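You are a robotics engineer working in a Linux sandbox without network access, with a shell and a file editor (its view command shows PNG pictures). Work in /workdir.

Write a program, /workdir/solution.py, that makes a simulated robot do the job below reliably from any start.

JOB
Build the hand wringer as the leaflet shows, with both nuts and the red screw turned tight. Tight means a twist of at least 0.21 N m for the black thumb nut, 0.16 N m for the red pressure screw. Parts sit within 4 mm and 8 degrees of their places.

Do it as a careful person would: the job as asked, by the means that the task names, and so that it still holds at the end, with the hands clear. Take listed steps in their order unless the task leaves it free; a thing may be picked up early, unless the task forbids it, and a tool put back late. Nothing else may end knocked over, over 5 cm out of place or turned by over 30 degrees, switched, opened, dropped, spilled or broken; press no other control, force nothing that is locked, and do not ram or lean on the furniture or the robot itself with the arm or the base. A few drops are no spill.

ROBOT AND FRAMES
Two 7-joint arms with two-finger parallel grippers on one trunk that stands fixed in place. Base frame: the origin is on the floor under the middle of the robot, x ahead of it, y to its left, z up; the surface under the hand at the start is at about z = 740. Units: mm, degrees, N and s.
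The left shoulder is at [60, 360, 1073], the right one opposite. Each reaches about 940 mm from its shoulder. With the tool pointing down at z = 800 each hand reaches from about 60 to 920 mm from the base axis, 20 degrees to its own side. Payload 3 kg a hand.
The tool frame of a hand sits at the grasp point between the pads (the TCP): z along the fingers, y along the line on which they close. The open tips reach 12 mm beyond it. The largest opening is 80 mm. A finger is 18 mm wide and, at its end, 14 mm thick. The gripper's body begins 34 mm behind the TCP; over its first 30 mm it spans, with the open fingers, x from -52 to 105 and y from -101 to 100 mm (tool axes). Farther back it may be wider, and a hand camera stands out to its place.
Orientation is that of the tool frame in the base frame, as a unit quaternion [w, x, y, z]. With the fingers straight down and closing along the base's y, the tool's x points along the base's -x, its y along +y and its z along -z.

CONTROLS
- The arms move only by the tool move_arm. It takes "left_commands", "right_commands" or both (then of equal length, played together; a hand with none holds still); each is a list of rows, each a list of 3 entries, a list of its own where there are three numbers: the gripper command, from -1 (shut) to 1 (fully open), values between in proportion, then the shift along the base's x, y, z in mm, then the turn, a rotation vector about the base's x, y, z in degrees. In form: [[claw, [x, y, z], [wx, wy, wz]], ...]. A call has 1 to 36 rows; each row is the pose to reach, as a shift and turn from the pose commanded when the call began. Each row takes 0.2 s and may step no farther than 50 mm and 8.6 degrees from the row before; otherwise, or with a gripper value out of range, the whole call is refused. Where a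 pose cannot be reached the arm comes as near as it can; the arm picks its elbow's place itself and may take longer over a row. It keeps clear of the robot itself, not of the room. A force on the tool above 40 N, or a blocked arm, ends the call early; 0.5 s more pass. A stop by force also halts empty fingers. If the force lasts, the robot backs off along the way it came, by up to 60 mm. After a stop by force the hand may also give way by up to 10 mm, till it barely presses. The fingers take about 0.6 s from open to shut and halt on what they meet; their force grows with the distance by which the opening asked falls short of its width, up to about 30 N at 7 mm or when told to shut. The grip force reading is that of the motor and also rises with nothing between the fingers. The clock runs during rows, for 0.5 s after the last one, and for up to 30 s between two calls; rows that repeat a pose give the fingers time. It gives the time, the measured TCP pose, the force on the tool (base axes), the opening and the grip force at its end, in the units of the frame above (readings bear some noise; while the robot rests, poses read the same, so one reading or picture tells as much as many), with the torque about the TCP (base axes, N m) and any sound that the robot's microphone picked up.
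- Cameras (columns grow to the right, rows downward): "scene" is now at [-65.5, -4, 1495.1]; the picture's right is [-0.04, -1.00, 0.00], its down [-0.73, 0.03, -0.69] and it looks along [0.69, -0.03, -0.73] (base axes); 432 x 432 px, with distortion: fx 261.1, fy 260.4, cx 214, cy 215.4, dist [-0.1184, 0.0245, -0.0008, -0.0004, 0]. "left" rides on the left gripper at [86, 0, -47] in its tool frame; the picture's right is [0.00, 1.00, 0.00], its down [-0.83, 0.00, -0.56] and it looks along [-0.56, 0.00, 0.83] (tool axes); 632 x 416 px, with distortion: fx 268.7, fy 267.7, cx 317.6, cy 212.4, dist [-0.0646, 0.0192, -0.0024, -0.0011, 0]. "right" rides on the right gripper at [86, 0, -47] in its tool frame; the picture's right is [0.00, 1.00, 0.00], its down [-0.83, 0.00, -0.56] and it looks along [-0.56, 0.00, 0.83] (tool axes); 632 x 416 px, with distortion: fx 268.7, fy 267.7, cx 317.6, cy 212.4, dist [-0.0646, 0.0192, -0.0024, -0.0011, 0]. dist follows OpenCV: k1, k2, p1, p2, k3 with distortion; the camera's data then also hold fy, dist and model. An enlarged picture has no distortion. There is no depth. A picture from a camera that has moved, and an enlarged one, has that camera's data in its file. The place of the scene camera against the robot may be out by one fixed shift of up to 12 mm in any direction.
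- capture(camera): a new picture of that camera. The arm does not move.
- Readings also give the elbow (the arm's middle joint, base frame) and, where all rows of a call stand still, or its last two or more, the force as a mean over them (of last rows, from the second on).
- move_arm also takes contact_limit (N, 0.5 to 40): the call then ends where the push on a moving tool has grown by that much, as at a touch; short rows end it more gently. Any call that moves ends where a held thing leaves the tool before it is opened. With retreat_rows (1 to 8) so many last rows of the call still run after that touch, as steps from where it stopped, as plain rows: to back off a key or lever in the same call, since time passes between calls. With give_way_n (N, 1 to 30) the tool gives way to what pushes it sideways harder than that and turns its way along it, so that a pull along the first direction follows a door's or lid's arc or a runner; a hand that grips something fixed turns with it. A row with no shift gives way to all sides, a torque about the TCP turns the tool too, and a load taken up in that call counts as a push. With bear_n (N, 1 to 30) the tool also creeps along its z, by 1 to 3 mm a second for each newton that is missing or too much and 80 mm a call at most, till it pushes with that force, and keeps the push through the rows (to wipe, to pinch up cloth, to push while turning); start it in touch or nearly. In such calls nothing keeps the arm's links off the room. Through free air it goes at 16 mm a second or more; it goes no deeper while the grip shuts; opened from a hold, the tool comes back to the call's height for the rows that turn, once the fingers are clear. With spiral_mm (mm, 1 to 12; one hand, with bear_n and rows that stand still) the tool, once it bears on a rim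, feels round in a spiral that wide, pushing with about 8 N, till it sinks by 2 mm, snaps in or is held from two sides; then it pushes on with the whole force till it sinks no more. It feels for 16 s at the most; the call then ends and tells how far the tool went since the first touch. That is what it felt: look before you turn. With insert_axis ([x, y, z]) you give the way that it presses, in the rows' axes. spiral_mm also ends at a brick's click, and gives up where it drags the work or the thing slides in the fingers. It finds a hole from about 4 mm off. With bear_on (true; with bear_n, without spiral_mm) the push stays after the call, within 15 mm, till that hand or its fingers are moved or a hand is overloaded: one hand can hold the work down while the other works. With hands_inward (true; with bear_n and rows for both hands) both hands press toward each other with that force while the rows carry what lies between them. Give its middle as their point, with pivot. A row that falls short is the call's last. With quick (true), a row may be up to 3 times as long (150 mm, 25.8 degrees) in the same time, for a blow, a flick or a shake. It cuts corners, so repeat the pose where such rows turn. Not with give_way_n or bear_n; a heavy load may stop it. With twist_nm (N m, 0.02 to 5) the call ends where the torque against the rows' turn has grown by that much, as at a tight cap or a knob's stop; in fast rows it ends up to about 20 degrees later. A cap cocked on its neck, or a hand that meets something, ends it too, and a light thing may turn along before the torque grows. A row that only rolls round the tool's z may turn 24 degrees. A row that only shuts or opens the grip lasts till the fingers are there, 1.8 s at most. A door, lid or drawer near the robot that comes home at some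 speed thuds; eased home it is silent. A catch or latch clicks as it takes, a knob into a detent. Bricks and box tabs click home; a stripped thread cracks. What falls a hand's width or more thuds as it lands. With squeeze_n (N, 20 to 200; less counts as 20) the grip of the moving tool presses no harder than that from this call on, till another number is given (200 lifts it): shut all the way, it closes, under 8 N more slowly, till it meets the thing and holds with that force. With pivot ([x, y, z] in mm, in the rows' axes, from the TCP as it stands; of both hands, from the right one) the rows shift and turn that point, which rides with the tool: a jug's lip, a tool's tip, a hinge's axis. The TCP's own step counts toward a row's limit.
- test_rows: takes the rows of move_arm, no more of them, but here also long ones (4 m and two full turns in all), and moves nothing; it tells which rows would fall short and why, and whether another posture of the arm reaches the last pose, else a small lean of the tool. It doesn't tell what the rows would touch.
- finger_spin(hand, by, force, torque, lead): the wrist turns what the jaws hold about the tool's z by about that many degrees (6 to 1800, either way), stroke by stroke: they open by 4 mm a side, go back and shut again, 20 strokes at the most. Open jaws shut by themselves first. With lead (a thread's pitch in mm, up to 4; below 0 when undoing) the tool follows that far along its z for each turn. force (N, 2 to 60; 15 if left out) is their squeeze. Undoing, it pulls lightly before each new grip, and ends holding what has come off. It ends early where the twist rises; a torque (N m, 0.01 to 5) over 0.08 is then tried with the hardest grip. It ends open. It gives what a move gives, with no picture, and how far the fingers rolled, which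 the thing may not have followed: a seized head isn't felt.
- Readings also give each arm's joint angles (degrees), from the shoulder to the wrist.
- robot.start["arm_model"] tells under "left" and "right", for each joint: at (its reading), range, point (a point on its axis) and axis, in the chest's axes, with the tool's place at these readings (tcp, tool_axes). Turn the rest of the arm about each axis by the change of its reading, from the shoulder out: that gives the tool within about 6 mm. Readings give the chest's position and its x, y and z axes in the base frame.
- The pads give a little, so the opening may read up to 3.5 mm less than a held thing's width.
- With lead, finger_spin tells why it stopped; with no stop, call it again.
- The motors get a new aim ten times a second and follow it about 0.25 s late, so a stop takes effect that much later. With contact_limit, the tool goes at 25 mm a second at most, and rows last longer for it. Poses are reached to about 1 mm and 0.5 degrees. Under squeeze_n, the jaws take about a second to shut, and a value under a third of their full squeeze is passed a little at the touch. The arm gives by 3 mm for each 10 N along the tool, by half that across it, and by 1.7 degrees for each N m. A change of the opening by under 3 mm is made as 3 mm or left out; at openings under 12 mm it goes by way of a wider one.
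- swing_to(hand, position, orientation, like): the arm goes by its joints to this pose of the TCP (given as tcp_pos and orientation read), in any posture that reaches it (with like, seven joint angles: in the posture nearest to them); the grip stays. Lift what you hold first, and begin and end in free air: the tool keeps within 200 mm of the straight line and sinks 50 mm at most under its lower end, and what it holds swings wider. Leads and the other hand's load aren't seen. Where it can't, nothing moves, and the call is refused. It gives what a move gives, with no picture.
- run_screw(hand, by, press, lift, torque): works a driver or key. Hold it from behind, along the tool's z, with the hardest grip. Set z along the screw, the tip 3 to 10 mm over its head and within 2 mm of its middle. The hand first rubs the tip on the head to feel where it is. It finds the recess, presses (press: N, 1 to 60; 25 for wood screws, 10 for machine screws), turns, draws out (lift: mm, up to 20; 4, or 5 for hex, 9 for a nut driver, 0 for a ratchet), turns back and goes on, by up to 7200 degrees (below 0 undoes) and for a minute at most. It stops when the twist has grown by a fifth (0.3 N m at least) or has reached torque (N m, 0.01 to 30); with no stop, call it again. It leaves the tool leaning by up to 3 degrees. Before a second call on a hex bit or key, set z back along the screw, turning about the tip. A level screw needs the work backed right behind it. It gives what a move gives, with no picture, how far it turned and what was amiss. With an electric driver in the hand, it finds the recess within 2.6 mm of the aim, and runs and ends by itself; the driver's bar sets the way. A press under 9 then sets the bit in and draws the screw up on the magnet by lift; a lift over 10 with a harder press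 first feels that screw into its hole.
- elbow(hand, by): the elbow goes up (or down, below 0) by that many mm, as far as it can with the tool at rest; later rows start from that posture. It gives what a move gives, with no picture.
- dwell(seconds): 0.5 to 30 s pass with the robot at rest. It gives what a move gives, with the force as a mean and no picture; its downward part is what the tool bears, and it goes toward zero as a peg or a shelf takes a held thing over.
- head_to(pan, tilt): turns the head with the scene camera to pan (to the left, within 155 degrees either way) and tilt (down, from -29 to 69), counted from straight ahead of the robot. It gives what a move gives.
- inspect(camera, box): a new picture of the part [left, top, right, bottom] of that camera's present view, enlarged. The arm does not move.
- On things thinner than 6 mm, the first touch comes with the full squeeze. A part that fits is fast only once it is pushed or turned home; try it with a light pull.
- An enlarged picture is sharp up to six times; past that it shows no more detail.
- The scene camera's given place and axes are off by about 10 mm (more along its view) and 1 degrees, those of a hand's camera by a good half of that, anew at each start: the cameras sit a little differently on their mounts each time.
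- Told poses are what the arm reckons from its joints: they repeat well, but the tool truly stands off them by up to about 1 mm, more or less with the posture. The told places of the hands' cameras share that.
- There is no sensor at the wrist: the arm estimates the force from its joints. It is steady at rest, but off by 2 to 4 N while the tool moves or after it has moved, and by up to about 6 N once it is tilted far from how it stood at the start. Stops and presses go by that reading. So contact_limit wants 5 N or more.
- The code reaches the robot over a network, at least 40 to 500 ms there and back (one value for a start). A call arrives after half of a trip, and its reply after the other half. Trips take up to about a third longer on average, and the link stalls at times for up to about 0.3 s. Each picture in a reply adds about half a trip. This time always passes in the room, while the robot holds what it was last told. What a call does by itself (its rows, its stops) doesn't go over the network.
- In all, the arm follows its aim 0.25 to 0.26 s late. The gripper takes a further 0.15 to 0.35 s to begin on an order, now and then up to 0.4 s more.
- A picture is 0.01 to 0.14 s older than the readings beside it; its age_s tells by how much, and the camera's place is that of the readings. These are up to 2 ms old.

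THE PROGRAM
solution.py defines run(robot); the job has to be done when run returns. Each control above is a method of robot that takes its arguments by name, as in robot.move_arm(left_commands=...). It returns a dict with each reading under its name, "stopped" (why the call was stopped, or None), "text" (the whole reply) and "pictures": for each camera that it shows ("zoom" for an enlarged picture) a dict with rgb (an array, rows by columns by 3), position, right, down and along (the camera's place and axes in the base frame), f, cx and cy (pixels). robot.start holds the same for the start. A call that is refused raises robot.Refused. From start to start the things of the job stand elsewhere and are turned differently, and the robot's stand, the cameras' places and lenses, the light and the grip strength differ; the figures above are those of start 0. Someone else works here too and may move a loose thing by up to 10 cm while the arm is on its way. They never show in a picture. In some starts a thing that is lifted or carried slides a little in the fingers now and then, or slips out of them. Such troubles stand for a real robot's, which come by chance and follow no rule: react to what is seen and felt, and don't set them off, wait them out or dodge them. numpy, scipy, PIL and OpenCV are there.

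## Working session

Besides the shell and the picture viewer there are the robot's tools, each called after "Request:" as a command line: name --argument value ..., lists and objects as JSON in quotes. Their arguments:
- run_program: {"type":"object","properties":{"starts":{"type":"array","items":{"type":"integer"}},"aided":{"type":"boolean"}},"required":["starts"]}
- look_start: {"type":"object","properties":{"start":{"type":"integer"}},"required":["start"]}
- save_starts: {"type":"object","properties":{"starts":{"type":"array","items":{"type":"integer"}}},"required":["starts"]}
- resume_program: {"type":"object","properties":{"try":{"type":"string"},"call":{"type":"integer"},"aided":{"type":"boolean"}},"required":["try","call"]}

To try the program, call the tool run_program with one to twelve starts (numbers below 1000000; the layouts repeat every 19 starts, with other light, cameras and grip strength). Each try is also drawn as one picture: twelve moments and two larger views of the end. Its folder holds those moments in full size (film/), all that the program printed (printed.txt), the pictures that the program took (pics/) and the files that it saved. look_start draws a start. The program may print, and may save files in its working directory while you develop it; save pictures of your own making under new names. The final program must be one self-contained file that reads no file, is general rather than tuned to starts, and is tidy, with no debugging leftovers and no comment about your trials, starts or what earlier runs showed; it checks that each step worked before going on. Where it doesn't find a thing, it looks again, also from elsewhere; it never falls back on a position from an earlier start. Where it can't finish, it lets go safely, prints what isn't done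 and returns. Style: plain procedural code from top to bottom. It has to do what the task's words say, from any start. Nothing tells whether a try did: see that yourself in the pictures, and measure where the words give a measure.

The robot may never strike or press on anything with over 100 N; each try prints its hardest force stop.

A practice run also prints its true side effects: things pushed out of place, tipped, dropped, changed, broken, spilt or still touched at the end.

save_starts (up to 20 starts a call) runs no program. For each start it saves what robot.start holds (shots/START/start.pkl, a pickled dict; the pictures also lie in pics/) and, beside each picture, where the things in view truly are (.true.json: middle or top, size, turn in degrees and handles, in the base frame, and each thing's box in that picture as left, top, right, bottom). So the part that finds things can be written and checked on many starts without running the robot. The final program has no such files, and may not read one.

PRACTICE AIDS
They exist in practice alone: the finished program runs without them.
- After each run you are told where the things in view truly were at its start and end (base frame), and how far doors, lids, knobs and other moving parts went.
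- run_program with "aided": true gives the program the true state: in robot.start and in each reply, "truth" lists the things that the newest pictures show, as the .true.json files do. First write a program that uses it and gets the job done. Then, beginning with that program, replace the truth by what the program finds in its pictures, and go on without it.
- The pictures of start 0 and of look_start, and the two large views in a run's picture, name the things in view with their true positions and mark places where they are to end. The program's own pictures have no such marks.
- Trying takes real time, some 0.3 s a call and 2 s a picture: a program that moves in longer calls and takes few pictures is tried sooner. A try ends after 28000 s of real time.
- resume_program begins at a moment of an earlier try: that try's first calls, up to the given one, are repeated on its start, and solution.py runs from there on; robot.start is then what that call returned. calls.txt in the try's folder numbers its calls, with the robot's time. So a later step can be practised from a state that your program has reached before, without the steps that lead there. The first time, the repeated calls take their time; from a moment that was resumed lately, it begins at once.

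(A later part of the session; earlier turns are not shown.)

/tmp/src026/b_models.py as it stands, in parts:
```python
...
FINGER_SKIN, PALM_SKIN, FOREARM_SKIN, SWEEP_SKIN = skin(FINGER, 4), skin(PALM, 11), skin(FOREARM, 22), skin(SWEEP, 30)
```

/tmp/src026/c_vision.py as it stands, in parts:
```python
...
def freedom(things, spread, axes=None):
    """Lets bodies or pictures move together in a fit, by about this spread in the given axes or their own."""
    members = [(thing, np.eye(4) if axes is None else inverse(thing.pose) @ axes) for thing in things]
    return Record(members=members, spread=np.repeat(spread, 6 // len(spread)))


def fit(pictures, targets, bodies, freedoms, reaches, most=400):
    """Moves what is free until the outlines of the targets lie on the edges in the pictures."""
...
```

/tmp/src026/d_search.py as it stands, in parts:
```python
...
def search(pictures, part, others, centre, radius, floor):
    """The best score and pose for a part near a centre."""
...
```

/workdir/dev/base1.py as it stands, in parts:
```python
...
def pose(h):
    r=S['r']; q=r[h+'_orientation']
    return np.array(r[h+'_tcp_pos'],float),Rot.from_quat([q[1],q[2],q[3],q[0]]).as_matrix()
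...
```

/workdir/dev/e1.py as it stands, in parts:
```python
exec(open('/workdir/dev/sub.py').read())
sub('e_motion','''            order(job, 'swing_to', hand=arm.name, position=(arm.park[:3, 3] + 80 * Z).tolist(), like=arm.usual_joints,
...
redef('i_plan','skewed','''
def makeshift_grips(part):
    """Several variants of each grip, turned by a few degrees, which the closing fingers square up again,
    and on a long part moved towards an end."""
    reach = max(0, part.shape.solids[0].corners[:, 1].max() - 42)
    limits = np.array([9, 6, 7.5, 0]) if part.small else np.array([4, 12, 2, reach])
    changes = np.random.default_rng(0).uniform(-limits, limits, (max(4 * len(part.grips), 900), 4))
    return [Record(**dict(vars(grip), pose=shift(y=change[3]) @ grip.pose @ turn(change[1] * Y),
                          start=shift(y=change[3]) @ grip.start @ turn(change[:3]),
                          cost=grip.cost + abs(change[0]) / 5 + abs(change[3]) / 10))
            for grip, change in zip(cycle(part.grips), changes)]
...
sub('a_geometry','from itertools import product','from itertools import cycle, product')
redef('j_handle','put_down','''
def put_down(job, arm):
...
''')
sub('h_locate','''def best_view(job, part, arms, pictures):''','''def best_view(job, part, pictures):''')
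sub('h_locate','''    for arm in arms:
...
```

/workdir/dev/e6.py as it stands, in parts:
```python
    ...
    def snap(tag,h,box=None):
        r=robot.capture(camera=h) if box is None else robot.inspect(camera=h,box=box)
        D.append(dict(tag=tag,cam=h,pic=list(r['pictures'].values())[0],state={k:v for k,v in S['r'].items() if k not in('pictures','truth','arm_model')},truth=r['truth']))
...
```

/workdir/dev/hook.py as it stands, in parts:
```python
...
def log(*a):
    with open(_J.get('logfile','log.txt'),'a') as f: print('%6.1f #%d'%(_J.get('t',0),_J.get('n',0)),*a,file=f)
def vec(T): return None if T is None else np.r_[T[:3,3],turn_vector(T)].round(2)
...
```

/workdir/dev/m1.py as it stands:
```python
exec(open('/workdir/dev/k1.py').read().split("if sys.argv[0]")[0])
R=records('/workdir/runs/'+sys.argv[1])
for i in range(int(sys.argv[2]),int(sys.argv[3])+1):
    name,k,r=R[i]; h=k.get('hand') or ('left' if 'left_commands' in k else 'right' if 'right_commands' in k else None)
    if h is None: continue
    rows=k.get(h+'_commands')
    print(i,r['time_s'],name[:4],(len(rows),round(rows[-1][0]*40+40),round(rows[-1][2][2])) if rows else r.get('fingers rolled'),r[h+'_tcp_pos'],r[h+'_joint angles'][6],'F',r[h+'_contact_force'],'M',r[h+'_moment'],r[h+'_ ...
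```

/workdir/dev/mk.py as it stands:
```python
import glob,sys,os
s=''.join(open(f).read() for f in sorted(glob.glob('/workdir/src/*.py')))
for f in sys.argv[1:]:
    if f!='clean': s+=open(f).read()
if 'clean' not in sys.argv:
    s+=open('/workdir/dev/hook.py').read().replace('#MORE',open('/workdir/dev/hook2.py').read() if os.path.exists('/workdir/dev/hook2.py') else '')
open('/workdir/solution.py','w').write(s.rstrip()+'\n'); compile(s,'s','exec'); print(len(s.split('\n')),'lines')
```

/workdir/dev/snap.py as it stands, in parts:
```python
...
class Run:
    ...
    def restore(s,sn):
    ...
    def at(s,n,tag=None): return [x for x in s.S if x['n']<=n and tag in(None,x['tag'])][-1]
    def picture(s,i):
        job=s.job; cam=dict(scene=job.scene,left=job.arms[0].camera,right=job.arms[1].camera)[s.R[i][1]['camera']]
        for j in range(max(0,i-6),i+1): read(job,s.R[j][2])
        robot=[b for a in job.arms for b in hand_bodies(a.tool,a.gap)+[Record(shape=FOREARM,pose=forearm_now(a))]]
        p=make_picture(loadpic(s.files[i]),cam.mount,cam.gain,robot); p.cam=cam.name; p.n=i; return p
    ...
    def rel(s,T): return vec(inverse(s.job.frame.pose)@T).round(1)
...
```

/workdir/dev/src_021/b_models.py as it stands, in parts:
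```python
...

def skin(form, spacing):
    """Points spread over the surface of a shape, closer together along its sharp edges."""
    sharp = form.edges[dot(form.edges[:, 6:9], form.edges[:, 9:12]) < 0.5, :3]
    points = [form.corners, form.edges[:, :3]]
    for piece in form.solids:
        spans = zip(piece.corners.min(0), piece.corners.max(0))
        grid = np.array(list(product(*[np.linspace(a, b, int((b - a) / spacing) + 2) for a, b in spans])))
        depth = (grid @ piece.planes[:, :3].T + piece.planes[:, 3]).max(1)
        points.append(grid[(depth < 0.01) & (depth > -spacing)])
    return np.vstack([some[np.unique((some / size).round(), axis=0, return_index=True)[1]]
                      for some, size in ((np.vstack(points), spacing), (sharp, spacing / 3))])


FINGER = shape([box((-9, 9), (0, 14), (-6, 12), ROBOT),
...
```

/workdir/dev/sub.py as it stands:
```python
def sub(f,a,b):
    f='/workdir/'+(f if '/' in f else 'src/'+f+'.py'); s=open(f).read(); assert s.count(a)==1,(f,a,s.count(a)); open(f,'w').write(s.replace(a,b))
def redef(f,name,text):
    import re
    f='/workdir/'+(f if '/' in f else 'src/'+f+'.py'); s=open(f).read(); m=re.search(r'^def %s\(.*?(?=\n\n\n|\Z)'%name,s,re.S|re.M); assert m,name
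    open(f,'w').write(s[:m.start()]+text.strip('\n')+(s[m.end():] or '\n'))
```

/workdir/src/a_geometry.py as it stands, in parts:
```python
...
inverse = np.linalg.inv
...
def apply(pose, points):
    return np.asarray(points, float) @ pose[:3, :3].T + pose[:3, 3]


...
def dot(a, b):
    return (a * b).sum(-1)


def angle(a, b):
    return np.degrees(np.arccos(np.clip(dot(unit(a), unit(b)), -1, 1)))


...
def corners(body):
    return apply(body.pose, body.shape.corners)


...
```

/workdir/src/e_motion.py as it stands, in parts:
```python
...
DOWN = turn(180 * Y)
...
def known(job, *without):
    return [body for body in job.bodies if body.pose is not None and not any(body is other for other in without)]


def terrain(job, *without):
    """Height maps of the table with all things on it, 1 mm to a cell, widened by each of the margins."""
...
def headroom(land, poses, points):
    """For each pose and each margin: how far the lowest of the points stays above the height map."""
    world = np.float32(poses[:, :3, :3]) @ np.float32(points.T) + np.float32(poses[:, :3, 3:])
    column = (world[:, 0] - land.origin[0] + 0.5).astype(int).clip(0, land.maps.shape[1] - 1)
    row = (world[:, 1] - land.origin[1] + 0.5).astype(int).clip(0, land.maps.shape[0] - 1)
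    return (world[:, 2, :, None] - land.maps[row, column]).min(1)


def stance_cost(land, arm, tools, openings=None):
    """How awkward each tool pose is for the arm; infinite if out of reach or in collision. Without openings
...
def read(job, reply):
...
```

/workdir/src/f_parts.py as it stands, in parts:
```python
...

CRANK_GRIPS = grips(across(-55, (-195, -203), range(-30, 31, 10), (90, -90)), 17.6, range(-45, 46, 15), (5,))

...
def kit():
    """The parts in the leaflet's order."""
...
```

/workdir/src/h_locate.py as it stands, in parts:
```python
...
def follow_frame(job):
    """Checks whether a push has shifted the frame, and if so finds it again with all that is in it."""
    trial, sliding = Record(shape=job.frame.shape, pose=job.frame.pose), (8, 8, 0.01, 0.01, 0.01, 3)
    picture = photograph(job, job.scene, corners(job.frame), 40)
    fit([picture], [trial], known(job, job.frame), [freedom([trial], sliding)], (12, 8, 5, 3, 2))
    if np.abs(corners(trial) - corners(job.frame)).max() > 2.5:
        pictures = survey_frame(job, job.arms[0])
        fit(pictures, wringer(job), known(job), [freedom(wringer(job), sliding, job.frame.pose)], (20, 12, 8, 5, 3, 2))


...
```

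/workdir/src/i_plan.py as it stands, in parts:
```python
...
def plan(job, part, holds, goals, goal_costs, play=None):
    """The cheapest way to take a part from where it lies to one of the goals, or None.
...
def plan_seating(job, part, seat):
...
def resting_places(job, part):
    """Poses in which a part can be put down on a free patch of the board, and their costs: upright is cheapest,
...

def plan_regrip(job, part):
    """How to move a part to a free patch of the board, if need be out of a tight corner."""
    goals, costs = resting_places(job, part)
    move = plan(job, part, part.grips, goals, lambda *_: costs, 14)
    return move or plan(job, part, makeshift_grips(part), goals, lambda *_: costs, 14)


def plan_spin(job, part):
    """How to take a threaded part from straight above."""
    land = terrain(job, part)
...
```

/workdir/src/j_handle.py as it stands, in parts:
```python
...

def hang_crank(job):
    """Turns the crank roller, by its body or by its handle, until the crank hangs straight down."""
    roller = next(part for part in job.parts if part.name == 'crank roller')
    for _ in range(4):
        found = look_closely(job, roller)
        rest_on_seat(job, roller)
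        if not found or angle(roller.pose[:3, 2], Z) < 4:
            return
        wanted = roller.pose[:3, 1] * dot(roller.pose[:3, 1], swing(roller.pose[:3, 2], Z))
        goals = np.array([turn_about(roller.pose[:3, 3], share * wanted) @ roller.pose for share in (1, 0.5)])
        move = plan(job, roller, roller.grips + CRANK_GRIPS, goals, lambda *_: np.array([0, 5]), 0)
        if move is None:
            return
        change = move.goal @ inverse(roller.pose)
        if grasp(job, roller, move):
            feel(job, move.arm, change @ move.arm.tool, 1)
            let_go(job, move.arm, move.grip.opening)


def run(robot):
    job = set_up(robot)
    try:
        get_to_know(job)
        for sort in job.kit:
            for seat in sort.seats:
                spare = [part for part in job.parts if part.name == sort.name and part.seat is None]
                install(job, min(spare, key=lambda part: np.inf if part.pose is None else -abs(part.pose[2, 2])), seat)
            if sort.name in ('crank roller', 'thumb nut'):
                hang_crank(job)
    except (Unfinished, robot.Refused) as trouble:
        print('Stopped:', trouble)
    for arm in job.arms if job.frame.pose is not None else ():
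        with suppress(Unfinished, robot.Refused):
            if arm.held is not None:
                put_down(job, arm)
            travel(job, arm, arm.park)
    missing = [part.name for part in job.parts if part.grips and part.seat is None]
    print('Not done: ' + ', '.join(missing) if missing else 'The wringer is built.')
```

```bash
cd /workdir && for s in 215 213 24 216; do dev/F 026_start$s | awk '/DONE thumb nut/{n++} n>=2' | cut -c1-190 | sed '/ crank -\?[0-9]/q'; done; n=$(dev/F 026_start215 | awk '/DONE thumb nut/{n++} n>=2' | grep "grasp True" | head -1 | sed 's/.*#\([0-9]*\).*/\1/'); python3 dev/m1.py 026_start215 $((n-2)) $((n+4))
```

```text
1664.8 #755 DONE thumb nut [0.5 0.1]
1685.5 #764 look crank roller True [0.3 -0.9 77.9 -0.2 11.3 -0.1] 0.77 2.2
1685.5 #764 plan crank roller right 17.3 w 17.6 31.6 pick [-10.6 -204.1 29.7 0.8 1.2 89.9] put [-0.7 -204.1 28.6 -8.1 -7.7 89.7] 0.3
1700.3 #768 move_arm right [605.5, -204.7, 791.6] F [-1.9, -0.3, 0.1] o 31.3 r18 touch
1703.3 #770 grasp False 31.3 [-0.3 -2.2 77.8 -0.2 11.3 0.] 0.7
1716.1 #776 look crank roller True [0.1 -1.3 77.7 -0.3 10.5 -0.2] 0.78 2.1
1716.1 #776 plan crank roller right 21.2 w 17.6 31.6 pick [-9.9 -200. 28.2 27.4 43. -89.] put [-0.4 -200. 27.3 35.1 34.9 -85.1] 0.5
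1737.3 #783 grasp True 17.8 [0.3 -1.4 77.8 -0.3 10.5 -0.2] 0.51
1760.0 #793 look crank roller True [0.8 -1.1 77.9 -0.2 8.6 -0.1] 0.79 2.2
1760.0 #793 plan crank roller right 21.0 w 17.6 31.6 pick [-6.6 -199.8 27.5 21.3 49.3 -91.6] put [1.2 -199.8 27.1 27.8 42.7 -88.7] 0.3
1782.9 #801 grasp True 17.6 [4.3 -1.7 77.8 -0.1 8.6 -1.2] 0.54
1803.8 #810 look crank roller True [0.9 -0.8 77.3 -0.3 9. 0.1] 0.82 1.8
1803.8 #810 plan crank roller right 21.0 w 17.6 31.6 pick [-6.1 -199.6 28. 20.8 49.5 -91.5] put [2. -199.6 27.4 27.7 42.6 -88.5] 0.4
1827.1 #818 grasp True 17.6 [4.4 -1.5 77.8 -0.3 9. -0.9] 0.52
1833.0 #821 crank -0.0 frame [615.35 0.31 -0.06]
1548.9 #741 DONE thumb nut [0.5 0.]
1561.0 #747 look crank roller True [-0.1 1.4 77.3 -0.4 -10.8 -0.] 0.77 2.3
1561.0 #747 plan crank roller right 19.2 w 17.6 31.6 pick [10.6 -196.4 29.4 30. -16. 85.1] put [1.1 -196.4 28.2 37.8 -7.6 81.6] 0.5
1572.8 #751 grasp True 17.7 [-0.9 0.2 77.8 -0.4 -10.8 0.3] 0.57
1594.2 #762 look crank roller True [0.6 1.3 77.2 -0.5 -1.3 -0.3] 0.85 2.3
1594.2 #762 crank -1.3 frame [564.9 -49.8 0.08]
1402.6 #691 DONE thumb nut [0.7 0.1]
1414.7 #697 look crank roller True [1.8 -0.1 77.4 -0.1 -9.1 0.] 0.84 1.6
1414.7 #697 plan crank roller right 20.6 w 17.6 31.6 pick [11.3 -197.7 28.1 31.5 -14.9 84.6] put [3.3 -197.7 27.2 38. -7.8 81.7] 0.4
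1427.2 #702 grasp True 17.9 [-0.4 -1.4 77.8 -0. -9.1 0.5] 0.76
1447.3 #712 look crank roller True [1.5 -0.5 77.9 -0.1 -1.7 -0.1] 0.81 2.0
1447.3 #712 crank -1.7 frame [514.96 0.22 -0.01]
2021.1 #800 DONE thumb nut [0.7 0.2]
2040.5 #807 look crank roller True [1.3 -0.3 77.6 -0.1 11.3 -0.2] 0.79 1.7
2040.5 #807 plan crank roller right 17.3 w 17.6 31.6 pick [-10.1 -203.4 29.3 1. 1.1 89.8] put [-0.1 -203.4 28.1 -8.1 -7.9 89.5] 0.4
2060.7 #812 move_arm right [555.1, -154.8, 791.8] F [0.4, 0.6, 0.2] o 31.6 r17 touch
2064.0 #814 grasp False 31.6 [1.8 -1.6 77.8 -0.1 11.3 0.] 0.75
2078.8 #820 look crank roller True [1.1 -1.2 77.5 -0.2 11.8 0.1] 0.81 1.9
2078.8 #820 plan crank roller right 22.1 w 17.6 31.6 pick [-8.1 -198.8 28.5 39.3 -6.2 81.1] put [2.5 -198.8 27.6 30.7 -15.7 85.1] 0.4
2098.5 #826 grasp True 17.7 [1.7 -1.9 77.8 -0.2 11.8 0.3] 0.57
2120.0 #835 look crank roller True [0.1 -1.2 77.4 -0.2 -0.8 -0.] 0.81 1.9
2120.0 #835 crank -0.8 frame [563.14 50.05 -0.01]
782 1736.0 move (20, 32, 0) [605.1, -199.9, 776.6] 49.5 F [-2.3, -0.1, -1.1] M [-0.19, -0.26, -0.3] 31.9 0.0
783 1737.3 move (1, 0, 0) [605.0, -199.9, 776.7] 49.5 F [-3.1, -0.4, -0.9] M [-0.14, -0.31, -0.32] 17.8 40.8
784 1740.0 move (10, 0, 0) [614.3, -199.8, 775.8] 36.7 F [-6.5, -1.6, -0.4] M [-0.27, -0.37, -0.43] 17.8 41.0
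785 1741.3 move (1, 32, 0) [615.0, -200.0, 775.5] 37.3 F [-3.3, -1.4, 1.4] M [-0.34, -0.31, -0.39] 31.9 0.5
786 1743.4 move (7, 32, 0) [614.8, -200.1, 830.7] 42.5 F [-2.4, 1.0, -2.4] M [-0.16, -0.28, -0.29] 31.9 0.1
787 1748.8 move (20, 80, 74) [555.7, -139.5, 1000.3] 2.3 F [-0.5, 0.2, -0.8] M [-0.2, -0.13, -0.13] 79.9 0.1
```

```bash
cd /workdir && cat > dev/e2.py <<'E'
exec(open('/workdir/dev/sub.py').read())
sub('f_parts','range(-30, 31, 10), (90, -90)), 17.6, range(-45, 46, 15), (5,))','range(-30, 31, 10)), 17.6, [-30], (5,))')
sub('j_handle','def hang_crank(job):','def hang_crank(job, tolerance):')
sub('j_handle','angle(roller.pose[:3, 2], Z) < 4:','angle(roller.pose[:3, 2], Z) < tolerance:')
sub('j_handle','''            if sort.name in ('crank roller', 'thumb nut'):
                hang_crank(job)
''','''            if sort.name == 'crank roller':
                hang_crank(job, 15)
            if sort.name == 'thumb nut':
                hang_crank(job, 4.5)
''')
redef('i_plan','plan_regrip','''
def plan_regrip(job, part):
    """How to move a part to a free patch of the board, if need be out of a tight corner; or None."""
    goals, costs = resting_places(job, part)
    move = plan(job, part, part.grips, goals, lambda *_: costs, 14)
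    for seed in range(4):
        move = move or plan(job, part, makeshift_grips(part, seed), goals, lambda *_: costs, 14)
    return move
''')
sub('i_plan','def makeshift_grips(part):','def makeshift_grips(part, seed):')
sub('i_plan','default_rng(0)','default_rng(seed)')
E
python3 dev/e2.py && python3 dev/mk.py && for s in 212 223 217; do dev/F 026_start$s | awk '/DONE bearing/{n++} n>=2' | sed '/look pressure beam/q' | cut -c1-150 | grep -v "^ *[0-9.]* #[0-9]* measure" ; echo; done
```

```text
1698 lines
 821.6 #393 DONE bearing block [1.1 0.4]
 835.6 #399 look red spring True [84.9 280.5 1.1 -0.1 -0.1 177.8] 0.98 1.8
 835.6 #399 plan red spring left 3.1 w 21.5 35.5 pick [85.9 280.2 24. 1.2 7.9 -17.2] put [1.1 -127. 173.7 -0. 8. -0.] 1.7
 843.0 #402 grasp False 35.4 [84.9 280.5 1.1 0. -0. -17.2] 0.06
 861.6 #412 look red spring False [84.9 280.5 1.1 0. -0. -17.2] 0.15 4.7
 895.8 #427 stock 5.3 [('red sprin', [84.0, 225.0, 0.0]), ('red sprin', [66.0, 364.0, 1.0]), ('pressure ', [-90.0, -261.0, 5.0]), ('top bar', [-90.0, 
 918.6 #434 look red spring True [66.7 364.4 1.4 -0. -0.1 90.2] 0.95 1.8
 918.6 #434 plan red spring left 3.1 w 21.5 35.5 pick [67.8 364.4 24.3 0. 8. 0.2] put [1.1 -127. 173.7 -0. 8. -0.] 1.7
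 935.9 #440 grasp True 21.3 [66.4 364.9 1.3 0. -0. -0.6] 0.98
 958.7 #455 insert True 21.1
 975.4 #463 look red spring True [1.1 -127.2 145.5 0. -0. 7.] 0.77 2.3
 975.4 #463 DONE red spring [1.1 0.1]
 990.1 #470 look red spring True [84.8 225.2 1.1 0.1 0. -131.4] 0.96 1.9
 990.1 #470 plan red spring left 8.1 w 21.5 35.5 pick [86.9 226.6 18.4 -8.8 29.1 32.8] put [2.4 126.4 168.1 3.9 29.8 -14.6] 1.9
1007.1 #476 grasp True 21.3 [84.1 225.1 1.1 0. -0.1 33.9] 1.0
1024.3 #485 move_arm left [618.1, 126.4, 943.9] F [0.2, -1.6, -0.2] o 21.3 r12 touch
1035.5 #496 move_arm left [618.9, 127.0, 943.6] F [1.0, -1.3, -0.6] o 21.3 r12 touch
1041.7 #500 move_arm left [618.5, 127.0, 943.8] F [0.6, -0.9, -0.6] o 21.3 r11 touch
1050.2 #507 move_arm left [618.2, 126.7, 943.9] F [0.4, -0.2, 0.7] o 21.3 r12 touch
1058.6 #514 move_arm left [619.3, 127.9, 943.3] F [2.1, -1.2, 0.3] o 21.3 r12 touch
1066.7 #521 move_arm left [618.1, 126.1, 943.8] F [1.0, -1.6, -0.5] o 21.3 r11 touch
1075.1 #528 move_arm left [618.1, 126.5, 943.6] F [0.5, -0.3, -0.2] o 21.3 r12 touch
1077.1 #529 insert False 21.3
1091.1 #535 put down
1102.4 #542 look red spring True [70.2 279.4 1. 0. -0. 12.8] 0.98 1.8
1102.4 #542 plan red spring left 2.6 w 21.5 35.5 pick [71.3 279.3 23.9 0.2 8. -2.2] put [-1.1 127. 173.7 -12.6 0. 179.6] 1.4
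1117.4 #547 grasp True 21.1 [70. 279.6 1. 0. -0. -2.5] 0.99
1143.8 #565 insert True 21.1
1161.1 #573 look red spring True [1.5 127. 145.4 0. -0. 1.3] 0.79 2.9
1161.1 #573 DONE red spring [1.5 0.1]
1179.9 #581 look pressure beam True [-89.2 -258.6 4.7 -0.5 0.6 90.] 0.72 2.0

 685.3 #382 DONE bearing block [0.7 0.4]
 699.7 #389 look red spring True [74.6 419.5 1. -0.2 -0. 139.6] 0.91 1.7
 699.7 #389 plan red spring left 3.1 w 21.5 35.5 pick [75.7 419.6 23.9 -0.4 7.9 4.6] put [1.1 -127. 173.7 -0. 8. -0.] 1.5
 712.3 #393 grasp True 21.4 [74.4 419.8 1. -0. -0.1 4.1] 0.93
 735.9 #411 insert True 21.4
 757.2 #423 survey frame
 770.6 #429 look red spring True [1.3 -127.7 145.8 -0. -0.1 -4.] 0.81 2.4
 770.6 #429 DONE red spring [1.4 0.1]
 783.1 #436 look red spring True [85.3 223.4 2.9 1.7 2.9 50.3] 0.95 2.6
 783.1 #436 plan red spring left 8.3 w 21.5 35.5 pick [87.9 225.2 20.2 -11.5 30.9 49.6] put [2.4 126.4 168.1 3.9 29.8 -14.6] 2.1
 803.0 #442 grasp True 21.0 [82.8 224.4 2.9 1.7 2.9 49.7] 0.73
 823.6 #458 move_arm left [616.8, 127.0, 945.3] F [-0.1, 1.4, 1.9] o 20.9 r11 touch
 829.1 #462 move_arm left [616.8, 126.9, 945.2] F [1.9, 0.8, 1.2] o 20.9 r11 touch
 834.4 #466 move_arm left [617.4, 127.0, 944.9] F [0.2, 2.2, 0.2] o 20.9 r11 touch
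 841.4 #473 move_arm left [615.8, 126.8, 945.8] F [0.0, 2.1, 0.4] o 20.9 r11 touch
 848.4 #480 move_arm left [616.1, 127.7, 946.1] F [2.7, 1.4, 3.6] o 20.9 r11 touch
 858.0 #491 move_arm left [616.5, 126.0, 945.2] F [1.3, 1.4, 1.8] o 20.9 r11 touch
 867.3 #502 move_arm left [616.7, 127.4, 945.4] F [0.1, 1.4, 2.4] o 20.9 r10 touch
 869.0 #503 insert False 20.9
 881.8 #509 move_arm left [685.2, 280.7, 766.7] F [-0.2, 1.2, 1.8] o 20.9 r14 touch
 885.1 #511 put down
 896.3 #518 look red spring True [70.2 280.8 1.2 -0.1 -0.1 39.5] 0.97 1.6
 896.3 #518 plan red spring left 2.6 w 21.5 35.5 pick [71.2 280.7 24.1 0.4 7.8 -5.5] put [-1.1 127. 173.7 -12.6 0. 179.6] 1.6
 910.7 #523 grasp True 20.6 [69.6 281.3 1.2 -0. -0.1 -5.8] 0.99
 934.2 #540 insert True 20.6
 950.4 #548 look red spring True [1.6 128.2 145.3 -0. -0.1 -0.6] 0.79 2.9
 950.4 #548 DONE red spring [2. 0.1]
 968.0 #556 survey frame
 983.6 #562 look pressure beam True [-133.9 -253.3 5.6 -0.5 -0.4 -88.5] 0.73 3.5

 767.7 #414 DONE bearing block [0.6 0.6]
 782.2 #423 survey frame
 794.7 #428 look red spring True [86.2 281. 1.7 -0. -0.2 86.1] 0.96 1.8
 794.7 #428 plan red spring left 2.8 w 21.5 35.5 pick [86.8 281.8 24.6 -3.9 7.2 56.] put [1.1 -127. 173.7 0. 8. -0.] 1.7
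 803.9 #431 grasp False 35.3 [86.2 281. 1.7 0. -0.2 56.1] 0.16
 822.4 #441 survey frame
 842.3 #449 look red spring False [86.2 280.9 1.7 0. -0.2 56.2] 0.12 4.7
 879.5 #468 stock 5.7 [('red sprin', [99.0, 369.0, 1.0]), ('red sprin', [86.0, 225.0, 0.0]), ('pressure ', [-89.0, -261.0, 6.0]), ('top bar', [-89.0, 
 901.6 #475 look red spring True [99.8 370. 2.5 0.2 0.1 -139.] 0.96 2.1
 901.6 #475 plan red spring left 2.6 w 21.5 35.5 pick [100.8 370.1 25.4 -0.7 7.8 11.] put [1.1 -127. 173.7 -0. 8. 0.] 1.6
 917.9 #481 grasp True 20.6 [99.1 370.4 2.4 0.1 -0.2 11.1] 0.99
 937.2 #495 insert True 20.6
 958.2 #507 survey frame
 969.6 #511 look red spring True [1.8 -127.9 145.9 0.1 -0.2 7.1] 0.85 2.4
 969.6 #511 DONE red spring [2. 0.2]
 986.7 #520 survey frame
1000.8 #526 look red spring True [86.2 225.9 1.6 0. -0.2 49.5] 0.97 1.8
1000.8 #526 plan red spring left 7.2 w 21.5 35.5 pick [87.4 226.8 24.4 -3.6 11.4 34.3] put [-1.7 127. 173.6 -18.8 0. 179.] 2.0
1015.6 #530 swing_to left [45.9, -57.3, -43.0, 134.2, -35.4, 93.6, -43.3] 
1021.4 #532 TRAVEL FAILED left [601.22 327.04 826.45 49.94 -160.89 5.25] [601.1 327.3 827.3 49.9 -161.23 5.6]
1021.4 #532 grasp False 35.7 [86.2 225.9 1.6 0.1 -0.2 34.5] 0.97
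1038.3 #541 survey frame
1052.1 #546 look red spring True [86.1 226.2 1.7 0.1 -0.2 28.7] 0.99 1.9
1052.1 #546 plan red spring left 11.1 w 21.5 35.5 pick [87.2 227.3 24.5 -4.5 11.2 43.5] put [-1.7 127. 173.6 -18.8 0. 179.] 2.2
1052.1 #546 plan red spring left 5.7 w 21.5 35.5 pick [87.3 227.3 19.4 -23.5 -9.5 -134.6] put [71.4 280.8 17.8 -25.8 -6.9 -148.1] 4.0
1068.4 #551 grasp True 21.7 [85.9 224.8 1.7 0.3 0. -135.9] 0.93
1083.1 #559 put down
1091.9 #564 look red spring True [70.5 279.7 1.9 0.3 0.1 -138.] 0.95 2.0
1091.9 #564 plan red spring left 3.3 w 21.5 35.5 pick [70.8 280.7 24.8 -5. 6.7 71.9] put [-1.1 127. 173.7 -12.6 0. 179.6] 1.6
1106.0 #569 grasp True 20.6 [69.6 279.5 1.9 -0. -0.2 71.8] 0.9
1132.9 #589 insert True 20.6
1149.7 #600 survey frame
1161.2 #604 look red spring True [1.3 127.3 145.4 0.1 -0.2 8.2] 0.8 2.4
1161.2 #604 DONE red spring [1.3 0.2]
1180.0 #614 survey frame
1196.4 #621 look pressure beam True [-89.7 -258.2 3.8 -0.9 -0.2 89.7] 0.68 3.2
```

```bash
cd /workdir && cat > dev/p7.py <<'E'
exec(open('/workdir/dev/snap.py').read())
r=Run('026_start212'); job,part,arm=r.restore(r.at(470,'plan'))
goal=job.frame.pose@part.seats[1]
m=plan_seating(job,part,goal); T=m.goal@m.grip.pose
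print(m.cost,r.rel(T@DOWN),r.rel(m.goal))
land=terrain(job,part); print(headroom(land,T[None],PALM_SKIN),stance_cost(land,m.arm,T[None]))
P=apply(inverse(job.frame.pose)@T,PALM_SKIN); Q=P[(np.abs(P[:,1]-127)<25)&(P[:,2]<225)]; print(Q.round())
E
OMP_NUM_THREADS=1 python3 dev/p7.py
```

```text
8.095199860404097 [  2.4 126.3 168.1   3.9  29.8 -14.7] [ -0.  127.  150.8  -0.    0.  -15. ]
[[ 32.93  32.93  -6.63 -33.44 -33.45]] [5.38]
[[ 70. 103. 189.]
 [ 66. 104. 181.]
 [ 89. 120. 211.]
 [ 84. 121. 203.]
 [ 79. 122. 194.]
 [ 72. 124. 181.]
 [ 64. 104. 192.]
 [ 60. 105. 185.]
 [ 86. 121. 213.]
 [ 78. 123. 208.]
 [ 70. 125. 192.]
 [ 69. 125. 183.]
 [ 65. 104. 222.]
 [ 67. 104. 211.]
 [ 58. 106. 196.]
 [ 48. 109. 192.]
 [ 70. 125. 222.]
 [ 61. 127. 207.]
 [ 56. 129. 197.]
 [ 53. 129. 192.]
 [ 32. 112. 189.]
 [ 35. 122. 189.]
 [ 38. 134. 189.]
 [ 41. 144. 189.]
 [ 28. 103. 200.]
 [ 23. 104. 192.]
 [ 40. 111. 217.]
 [ 35. 112. 209.]
 [ 31. 113. 200.]
 [ 26. 114. 192.]
 [ 45. 131. 217.]
 [ 41. 133. 209.]
 [ 36. 134. 200.]
 [ 32. 135. 192.]
 [ 48. 142. 217.]
 [ 44. 143. 209.]
 [ 39. 144. 200.]
 [ 34. 145. 192.]
 [ 51. 152. 217.]
 [ 19. 105. 206.]
 [ 15. 107. 198.]
 [ 22. 116. 206.]
 [ 17. 117. 198.]
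 [ 28. 136. 206.]
 [ 23. 137. 198.]
 [ 30. 146. 206.]
 [ 26. 148. 198.]
 [ 15. 106. 219.]
 [ 10. 108. 211.]
 [  6. 109. 203.]
 [ 18. 117. 219.]
 [ 13. 118. 211.]
 [  9. 119. 203.]
 [ 23. 137. 219.]
 [ 19. 138. 211.]
 [ 14. 140. 203.]
 [ 26. 148. 219.]
 [ 21. 149. 211.]
 [ 17. 150. 203.]
 [ -0. 110. 207.]
 [  3. 122. 207.]
 [  5. 132. 207.]
 [  8. 143. 207.]
 [ 66. 104. 181.]
 [ 84. 104. 211.]
 [ 67. 108. 181.]
 [ 85. 106. 211.]
 [ 68. 111. 181.]
 [ 86. 111. 211.]
 [ 69. 115. 181.]
 [ 87. 113. 211.]
 [ 70. 118. 181.]
 [ 88. 118. 211.]
 [ 88. 120. 210.]
 [ 86. 120. 207.]
 [ 84. 121. 203.]
 [ 83. 121. 201.]
 [ 81. 122. 197.]
 [ 79. 122. 194.]
 [ 77. 123. 191.]
 [ 76. 123. 188.]
 [ 74. 124. 184.]
 [ 72. 124. 182.]
 [ 86. 121. 213.]
 [ 69. 125. 183.]
 [ 83. 121. 215.]
 [ 66. 126. 184.]
 [ 79. 122. 217.]
 [ 63. 127. 187.]
 [ 77. 123. 218.]
 [ 60. 127. 188.]
 [ 73. 124. 221.]
 [ 56. 128. 190.]
 [ 47. 106. 192.]
 [ 65. 104. 222.]
 [ 48. 109. 192.]
 [ 66. 109. 222.]
 [ 49. 113. 192.]
 [ 67. 111. 222.]
 [ 50. 116. 192.]
 [ 68. 116. 222.]
 [ 51. 120. 192.]
 [ 69. 118. 222.]
 [ 52. 123. 192.]
 [ 71. 125. 222.]
 [ 69. 125. 219.]
 [ 66. 126. 215.]
 [ 65. 126. 213.]
 [ 63. 127. 209.]
 [ 61. 127. 207.]
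 [ 59. 128. 203.]
 [ 58. 128. 200.]
 [ 56. 129. 197.]
 [ 54. 129. 194.]
 [ 54. 129. 193.]
 [ 30. 105. 189.]
 [ 31. 108. 189.]
 [ 32. 112. 189.]
 [ 33. 115. 189.]
 [ 34. 119. 189.]
 [ 35. 122. 189.]
 [ 36. 127. 189.]
 [ 37. 129. 189.]
 [ 38. 134. 189.]
 [ 39. 137. 189.]
 [ 40. 140. 189.]
 [ 41. 144. 189.]
 [ 42. 147. 189.]
 [ 43. 151. 189.]
 [ -2. 104. 207.]
 [ -1. 107. 207.]
 [ -0. 110. 207.]
 [  1. 114. 207.]
 [  1. 117. 207.]
 [  3. 122. 207.]
 [  3. 125. 207.]
 [  5. 129. 207.]
 [  5. 132. 207.]
 [  6. 136. 207.]
 [  7. 139. 207.]
 [  8. 143. 207.]
 [  9. 146. 207.]
 [ 10. 149. 207.]]
```

```bash
cd /workdir && cat > dev/p8.py <<'E'
exec(open('/workdir/dev/snap.py').read())
r=Run(sys.argv[1]); ims=[]
for sn in r.S:
    if sn['tag']=='look' and sn['n'] in r.files and r.R[sn['n']][1]['camera']=='scene' or False: pass
looks=[s for s in r.S if s['tag']=='look']
for i in sorted(r.files):
    if r.R[i][1]['camera']!='scene' or r.R[i-1][0]=='inspect' and r.R[i-1][1]['camera']!='scene' and any(s['tag']=='measure' and s['n']==i-2 for s in r.S): continue
    nx=[s for s in looks if s['n']>=i]
    if not nx or i<looks[0]['n']: continue
    job,part,arm=r.restore(nx[0]); p=r.picture(i)
    trial=Record(shape=job.frame.shape,pose=job.frame.pose)
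    fit([p],[trial],known(job,job.frame),[freedom([trial],(8,8,.01,.01,.01,3))],(12,8,5,3,2))
    d=np.abs(corners(trial)-corners(job.frame)).max()
    print(i,vec(job.frame.pose)[[0,1,5]],r.rel(trial.pose)[[0,1,5]],d.round(1),end=' | ')
E
OMP_NUM_THREADS=1 python3 dev/p8.py 026_start217 > /tmp/a.txt & OMP_NUM_THREADS=1 python3 dev/p8.py 026_start218 > /tmp/b.txt; wait; tr -s ' ' < /tmp/a.txt; echo; echo; tr -s ' ' < /tmp/b.txt; echo; grep -c "survey frame" runs/026*/log.txt | tr '\n' ' '
```

```text
48 [514.68 100.01 0.04] [-0. 0.1 0. ] 0.2 | 72 [514.68 100.01 0.04] [-0.1 -0.1 -0.1] 0.5 | 79 [514.68 100.01 0.04] [-0.1 0. -0. ] 0.3 | 111 [514.68 100.01 0.04] [0.9 0.3 0.5] 2.2 | 172 [514.68 100.01 0.04] [0.9 0.1 0.3] 1.7 | 206 [514.68 100.01 0.04] [0.3 0.2 0.3] 0.9 | 211 [514.68 100.01 0.04] [0.5 0. 0.4] 1.6 | 245 [514.68 100.01 0.04] [0.2 0.1 0.2] 0.8 | 252 [513.98 100.4 0.03] [ 1.3 -0.7 0.6] 2.9 | 303 [514.15 100.22 0.06] [ 1.2 -0.1 0.5] 2.5 | 317 [514.15 100.22 0.06] [ 1.1 -0.1 0.5] 2.4 | 343 [514.13 100.27 0.05] [1.1 0.1 0.5] 2.2 | 360 [513.93 100.26 0.05] [ 1.5 -0.1 0.6] 3.1 | 402 [513.88 100.22 0.04] [ 1.5 -0. 0.5] 2.8 | 415 [513.92 100.15 0.06] [ 1.3 -0. 0.6] 2.9 | 432 [513.8 100.28 0.05] [ 1.4 -0.3 0.6] 2.8 | 498 [513.93 100.13 0.04] [ 1.3 -0. 0.5] 2.6 | 512 [513.8 100.19 0.02] [ 1.4 -0.1 0.6] 2.8 | 533 [513.79 100.08 0.03] [ 1.3 -0.2 0.6] 2.9 | 560 [513.79 100.08 0.03] [ 0.5 -0.1 -0.1] 0.6 | 592 [513.67 100.24 0.03] [ 1.5 -0.2 0.7] 3.2 | 605 [513.58 100.27 0.04] [ 1.6 -0.2 0.6] 3.1 | 647 [513.87 100.23 0.04] [ 0.9 -0.3 0.3] 1.8 | 661 [513.93 100.08 0.03] [ 1.4 -0. 0.6] 2.8 | 700 [513.78 100.18 0.03] [1.4 0.2 0.7] 3.2 | 717 [513.62 100.31 -0.04] [ 0.8 -0.2 -0. ] 0.8 | 758 [513.7 100.13 0. ] [1.5 0.2 0.8] 3.5 | 818 [513.51 100.06 -0. ] [1.8 0.3 0.8] 3.7 | 832 [513.88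 100.18 0.06] [1.5 0.2 0.7] 3.2 | 931 [513.65 100.21 0.03] [1.6 0.1 0.7] 3.4 | 1006 [513.65 100.21 0.03] [0.9 0.1 0.1] 1.3 | 1031 [513.94 100.1 -0.03] [1.2 0.1 0.7] 2.8 | 1067 [513.87 100.25 -0.01] [ 0.6 -0. -0.1] 0.7 | 1113 [513.94 100.32 0.03] [1.3 0.1 0.7] 3.1 | 

46 [565.58 49.74 -0. ] [ 0. -0.1 -0. ] 0.1 | 77 [565.58 49.74 -0. ] [0.1 0.1 0. ] 0.2 | 83 [565.58 49.74 -0. ] [0.7 0.6 0.6] 2.3 | 125 [565.58 49.74 -0. ] [-0.3 0.1 -0.1] 0.5 | 147 [565.56 49.96 -0.02] [-1.6 -1. -0.8] 3.7 | 186 [565.56 49.96 -0.02] [ 0.7 -0.1 0.6] 2.2 | 191 [565.56 49.96 -0.02] [0.9 0.1 0.5] 2.2 | 223 [565.56 49.96 -0.02] [ 0.2 -0.1 -0.3] 1.1 | 228 [565.49 50.1 -0.02] [ 1.2 -0.7 -0.9] 3.5 | 277 [565.49 50.1 -0.02] [ 0.1 -0.2 0. ] 0.3 | 282 [565.49 50.1 -0.02] [ 0.3 -0.1 -0.1] 0.5 | 309 [565.49 50.1 -0.02] [ 1. -0.1 0.6] 2.5 | 316 [565.49 50.1 -0.02] [ 0.3 -0.1 0.1] 0.5 | 352 [565.49 50.1 -0.02] [ 0.4 -0.2 -0.5] 1.7 | 358 [565.49 50.1 -0.02] [ 0.4 -0.2 -0.1] 0.5 | 444 [565.34 50.03 -0.02] [-9.3 -0.1 -0.9] 11.5 | 481 [565.34 50.03 -0.02] [ 0.1 -0.1 0. ] 0.2 | 486 [565.35 49.87 -0.02] [0.5 0. 0.1] 0.8 | 517 [565.35 49.87 -0.02] [-0.2 -0.1 -0. ] 0.3 | 532 [565.35 49.87 -0.02] [ 0.2 -0. 0.1] 0.5 | 
runs/026_start200/log.txt:2 runs/026_start208/log.txt:3 runs/026_start212/log.txt:9 runs/026_start213/log.txt:4 runs/026_start214/log.txt:2 runs/026_start215/log.txt:5 runs/026_start216/log.txt:17 runs/026_start217/log.txt:25 runs/026_start218/log.txt:6 runs/026_start223/log.txt:6 runs/026_start235/log.txt:9 runs/026_start24/log.txt:3 
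```

```bash
cd /workdir && cat > dev/e3.py <<'E'
exec(open('/workdir/dev/sub.py').read())
redef('b_models','skin','''
def skin(form, spacing):
    """Points spread over the surface of a shape, closer together along its sharp edges."""
    sharp = form.edges[dot(form.edges[:, 6:9], form.edges[:, 9:12]) < 0.5, :3]
    points = [some[np.unique((some / size).round(), axis=0, return_index=True)[1]]
              for some, size in ((np.vstack([form.corners, form.edges[:, :3]]), spacing), (sharp, spacing / 3))]
    for piece in form.solids:
        spans = zip(piece.corners.min(0), piece.corners.max(0))
        grid = np.array(list(product(*[np.linspace(a, b, int((b - a) / spacing) + 2) for a, b in spans])))
        depth = (grid @ piece.planes[:, :3].T + piece.planes[:, 3]).max(1)
        points.append(grid[(depth < 0.01) & (depth > -spacing / 2)])
    return np.vstack(points)
''')
sub('h_locate',".max() > 2.5:",".max() > 3.3:")
E
cat > /tmp/c.py <<'E'
exec(open('/workdir/dev/lib.py').read())
print([len(x) for x in (FINGER_SKIN, PALM_SKIN, FOREARM_SKIN, SWEEP_SKIN)],[len(skin(k.shape,10)) for k in kit()])
E
python3 /tmp/c.py; python3 dev/e3.py; python3 /tmp/c.py
cat > dev/p9.py <<'E'
exec(open('/workdir/dev/snap.py').read())
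import re
for name in sys.argv[1:]:
    r=Run(name); L=open(r.d+'/log.txt').read().split('\n'); out=[]
    for sn in r.S:
        if sn['tag']!='plan': continue
        job,part,arm=r.restore(sn)
        k=sum(p.seat is not None for p in job.parts if p.name==part.name)
        m=plan_seating(job,part,job.frame.pose@part.seats[k])
        old=[l for l in L if '#%d plan'%sn['n'] in l][0]; old='N' if 'None' in old else re.search(r'(left|right) ([\d.]+)',old)[2]
        out.append('%s %s>%s'%(part.name.split()[1][:2],old,m and round(m.cost,1)))
    print(name[9:],*out,sep='|',flush=True)
E
OMP_NUM_THREADS=1 python3 dev/p9.py 026_start{212,218,223,217,200} > /tmp/a.txt & OMP_NUM_THREADS=1 python3 dev/p9.py 026_start{208,215,216,235,24} > /tmp/b.txt; wait; cat /tmp/a.txt /tmp/b.txt
```

```text
[547, 2728, 910, 980] [757, 904, 722, 713, 238, 99, 986, 1141, 130, 63]
[619, 2861, 690, 810] [1128, 1117, 936, 879, 354, 122, 1602, 1189, 148, 127]
212|gu 0.6>0.6|ro 3.0>3.0|bo 1.0>1.0|bo 1.4>1.4|ro 2.7>2.7|bl 5.5>5.5|bl 5.1>5.1|sp 3.1>3.1|sp 3.1>3.1|sp 8.1>None|sp 2.6>2.6|be 1.0>1.0|ba 0.2>0.2|nu 1.9>1.9|nu 11.2>11.2|nu 0.6>0.6|sc 0.3>0.3
218|gu 2.0>2.0|ro 3.2>3.2|bo 1.0>1.0|bo 1.4>1.4|ro 2.7>2.7|bl 5.0>5.0|bl 5.1>5.1|sp 8.5>None|sp 2.6>2.6|sp N>None|sp 2.6>2.6
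223|gu 2.0>2.0|ro 3.0>3.0|bo 1.0>1.0|bo 1.4>1.4|ro 2.7>2.7|bl 5.5>5.5|bl 10.2>10.2|sp 3.1>3.1|sp 8.3>None|sp 2.6>2.6|be 0.6>0.6|ba 0.2>0.2|nu 2.2>2.2|nu 1.1>1.1|sc 6.9>6.9
217|gu 2.2>2.2|ro 3.7>3.7|bo 2.0>1.5|bo 3.4>3.4|ro 4.2>4.2|bl 5.0>5.0|bl 5.1>5.1|sp 2.8>2.8|sp 2.6>2.6|sp 7.2>None|sp 11.1>None|sp 3.3>3.3|be 1.1>1.1|ba 0.2>0.2|nu 1.6>1.6|nu 0.8>0.8|sc 15.2>15.2|sc 5.1>5.1
200|gu 1.9>1.9|ro 3.1>3.1|bo 1.4>1.4|bo 1.0>1.0|ro 2.7>2.7|bl 5.4>5.4|bl 5.1>5.1|bl 5.1>5.1|sp 5.6>5.6|sp 2.6>2.6|be 1.8>1.8|ba 0.2>0.2|nu 1.0>1.0|nu 4.4>4.4|nu 1.1>1.1|nu 1.2>1.2|sc 0.3>0.3
208|gu 2.0>2.0|ro 3.1>3.1|bo 1.4>1.4|bo 1.0>1.0|ro 3.8>3.8|bl 5.0>5.0|bl 5.1>5.1|sp 2.6>2.6|sp N>None|sp 2.7>2.7|be 2.6>2.6|ba 0.2>0.2|nu 6.3>6.3|nu 2.0>2.0|sc N>None|sc 5.0>5.0
215|gu 0.6>0.6|ro 3.1>3.1|bo 1.4>1.4|bo 1.0>1.0|ro 2.7>2.7|bl 5.5>5.5|bl 5.1>5.1|sp 3.1>3.1|sp N>None|sp 2.6>2.6|be 1.0>1.0|ba 0.2>0.2|nu 6.6>6.6|nu 5.5>5.5|sc N>None|sc 6.0>6.0
216|gu 2.0>2.0|ro 3.1>3.1|bo 1.4>1.4|bo 1.4>1.4|ro 3.9>3.9|bl 5.0>5.0|bl 5.0>5.0|bl 5.1>5.1|sp 2.6>2.6|sp N>None|sp 2.6>2.6|be 1.0>1.0|ba 0.2>0.2|nu 23.9>23.9|nu 1.3>1.3|nu 4.8>4.8|sc N>None|sc 5.1>5.1
235|gu 0.6>0.6|ro 3.1>3.1|bo 1.0>1.0|bo 1.4>1.4|ro 2.7>2.7|ro 0.7>0.7|bl 5.0>5.0|bl 5.0>5.0|bl 5.1>5.1|bl 5.1>5.1|sp 2.6>2.6|sp 2.6>2.6|sp N>None|sp 2.7>2.7|be 1.1>1.1|ba 0.2>0.2|nu N>None|nu 1.3>1.3|nu 4.4>4.4|sc N>None|sc 5.0>5.1
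24|gu 2.6>2.6|ro 3.2>3.2|bo 3.0>2.6|bo 3.4>3.4|ro 4.0>4.0|bl 5.0>5.0|bl 5.1>5.1|sp 2.6>2.6|sp 7.5>7.5|sp 10.0>10.7|be 1.7>1.7|ba 1.3>1.3|nu 0.7>0.7|nu 4.5>4.5|sc 11.7>11.7|sc 5.7>5.8
```

```bash
cd /workdir && ls dev; grep -l "resume\|snaps.pkl" dev/*.py; diff <(python3 - <<'E'
print(open('/workdir/runs/025_start200/solution.py').read().split("The wringer is built.")[1].split('# ---- development')[0][:200])
E
) /dev/null
```

```text
F
L
S
ba.py
base0.py
base1.py
c1.py
calls.py
data
e1.py
e2.py
e3.py
e4.py
e5.py
e6.py
e7.py
e8.py
hook.py
hook2.py
k1.py
lay.py
lib.py
m1.py
m2.py
m3.py
m4.py
m5.py
m6.py
m7.py
m8.py
mk.py
n1.py
n10.py
n11.py
n12.py
n13.py
n14.py
n2.py
n3.py
n4.py
n5.py
n6.py
n7.py
n8.py
n9.py
p1.py
p2.py
p3.py
p4.py
p5.py
p6.py
p7.py
p8.py
p9.py
replay.py
s1.py
s2.py
sets.py
snap.py
src_021
sub.py
sum.sh
t1.py
t2.py
t3.py
t4.py
t5.py
t6.py
w1.py
w2.py
x1.py
dev/hook2.py
dev/n2.py
dev/n3.py
dev/snap.py
1,8d0
< ')
< 
< 
< def run(robot):
<     arm=Record(name='right',side=-1,held=None,opening=41,width=27)
<     job=Record(robot=robot,arms=[arm]); read(job,robot.start)
<     out=open('x.txt','w')
<     def st(tag,pic=True)
```

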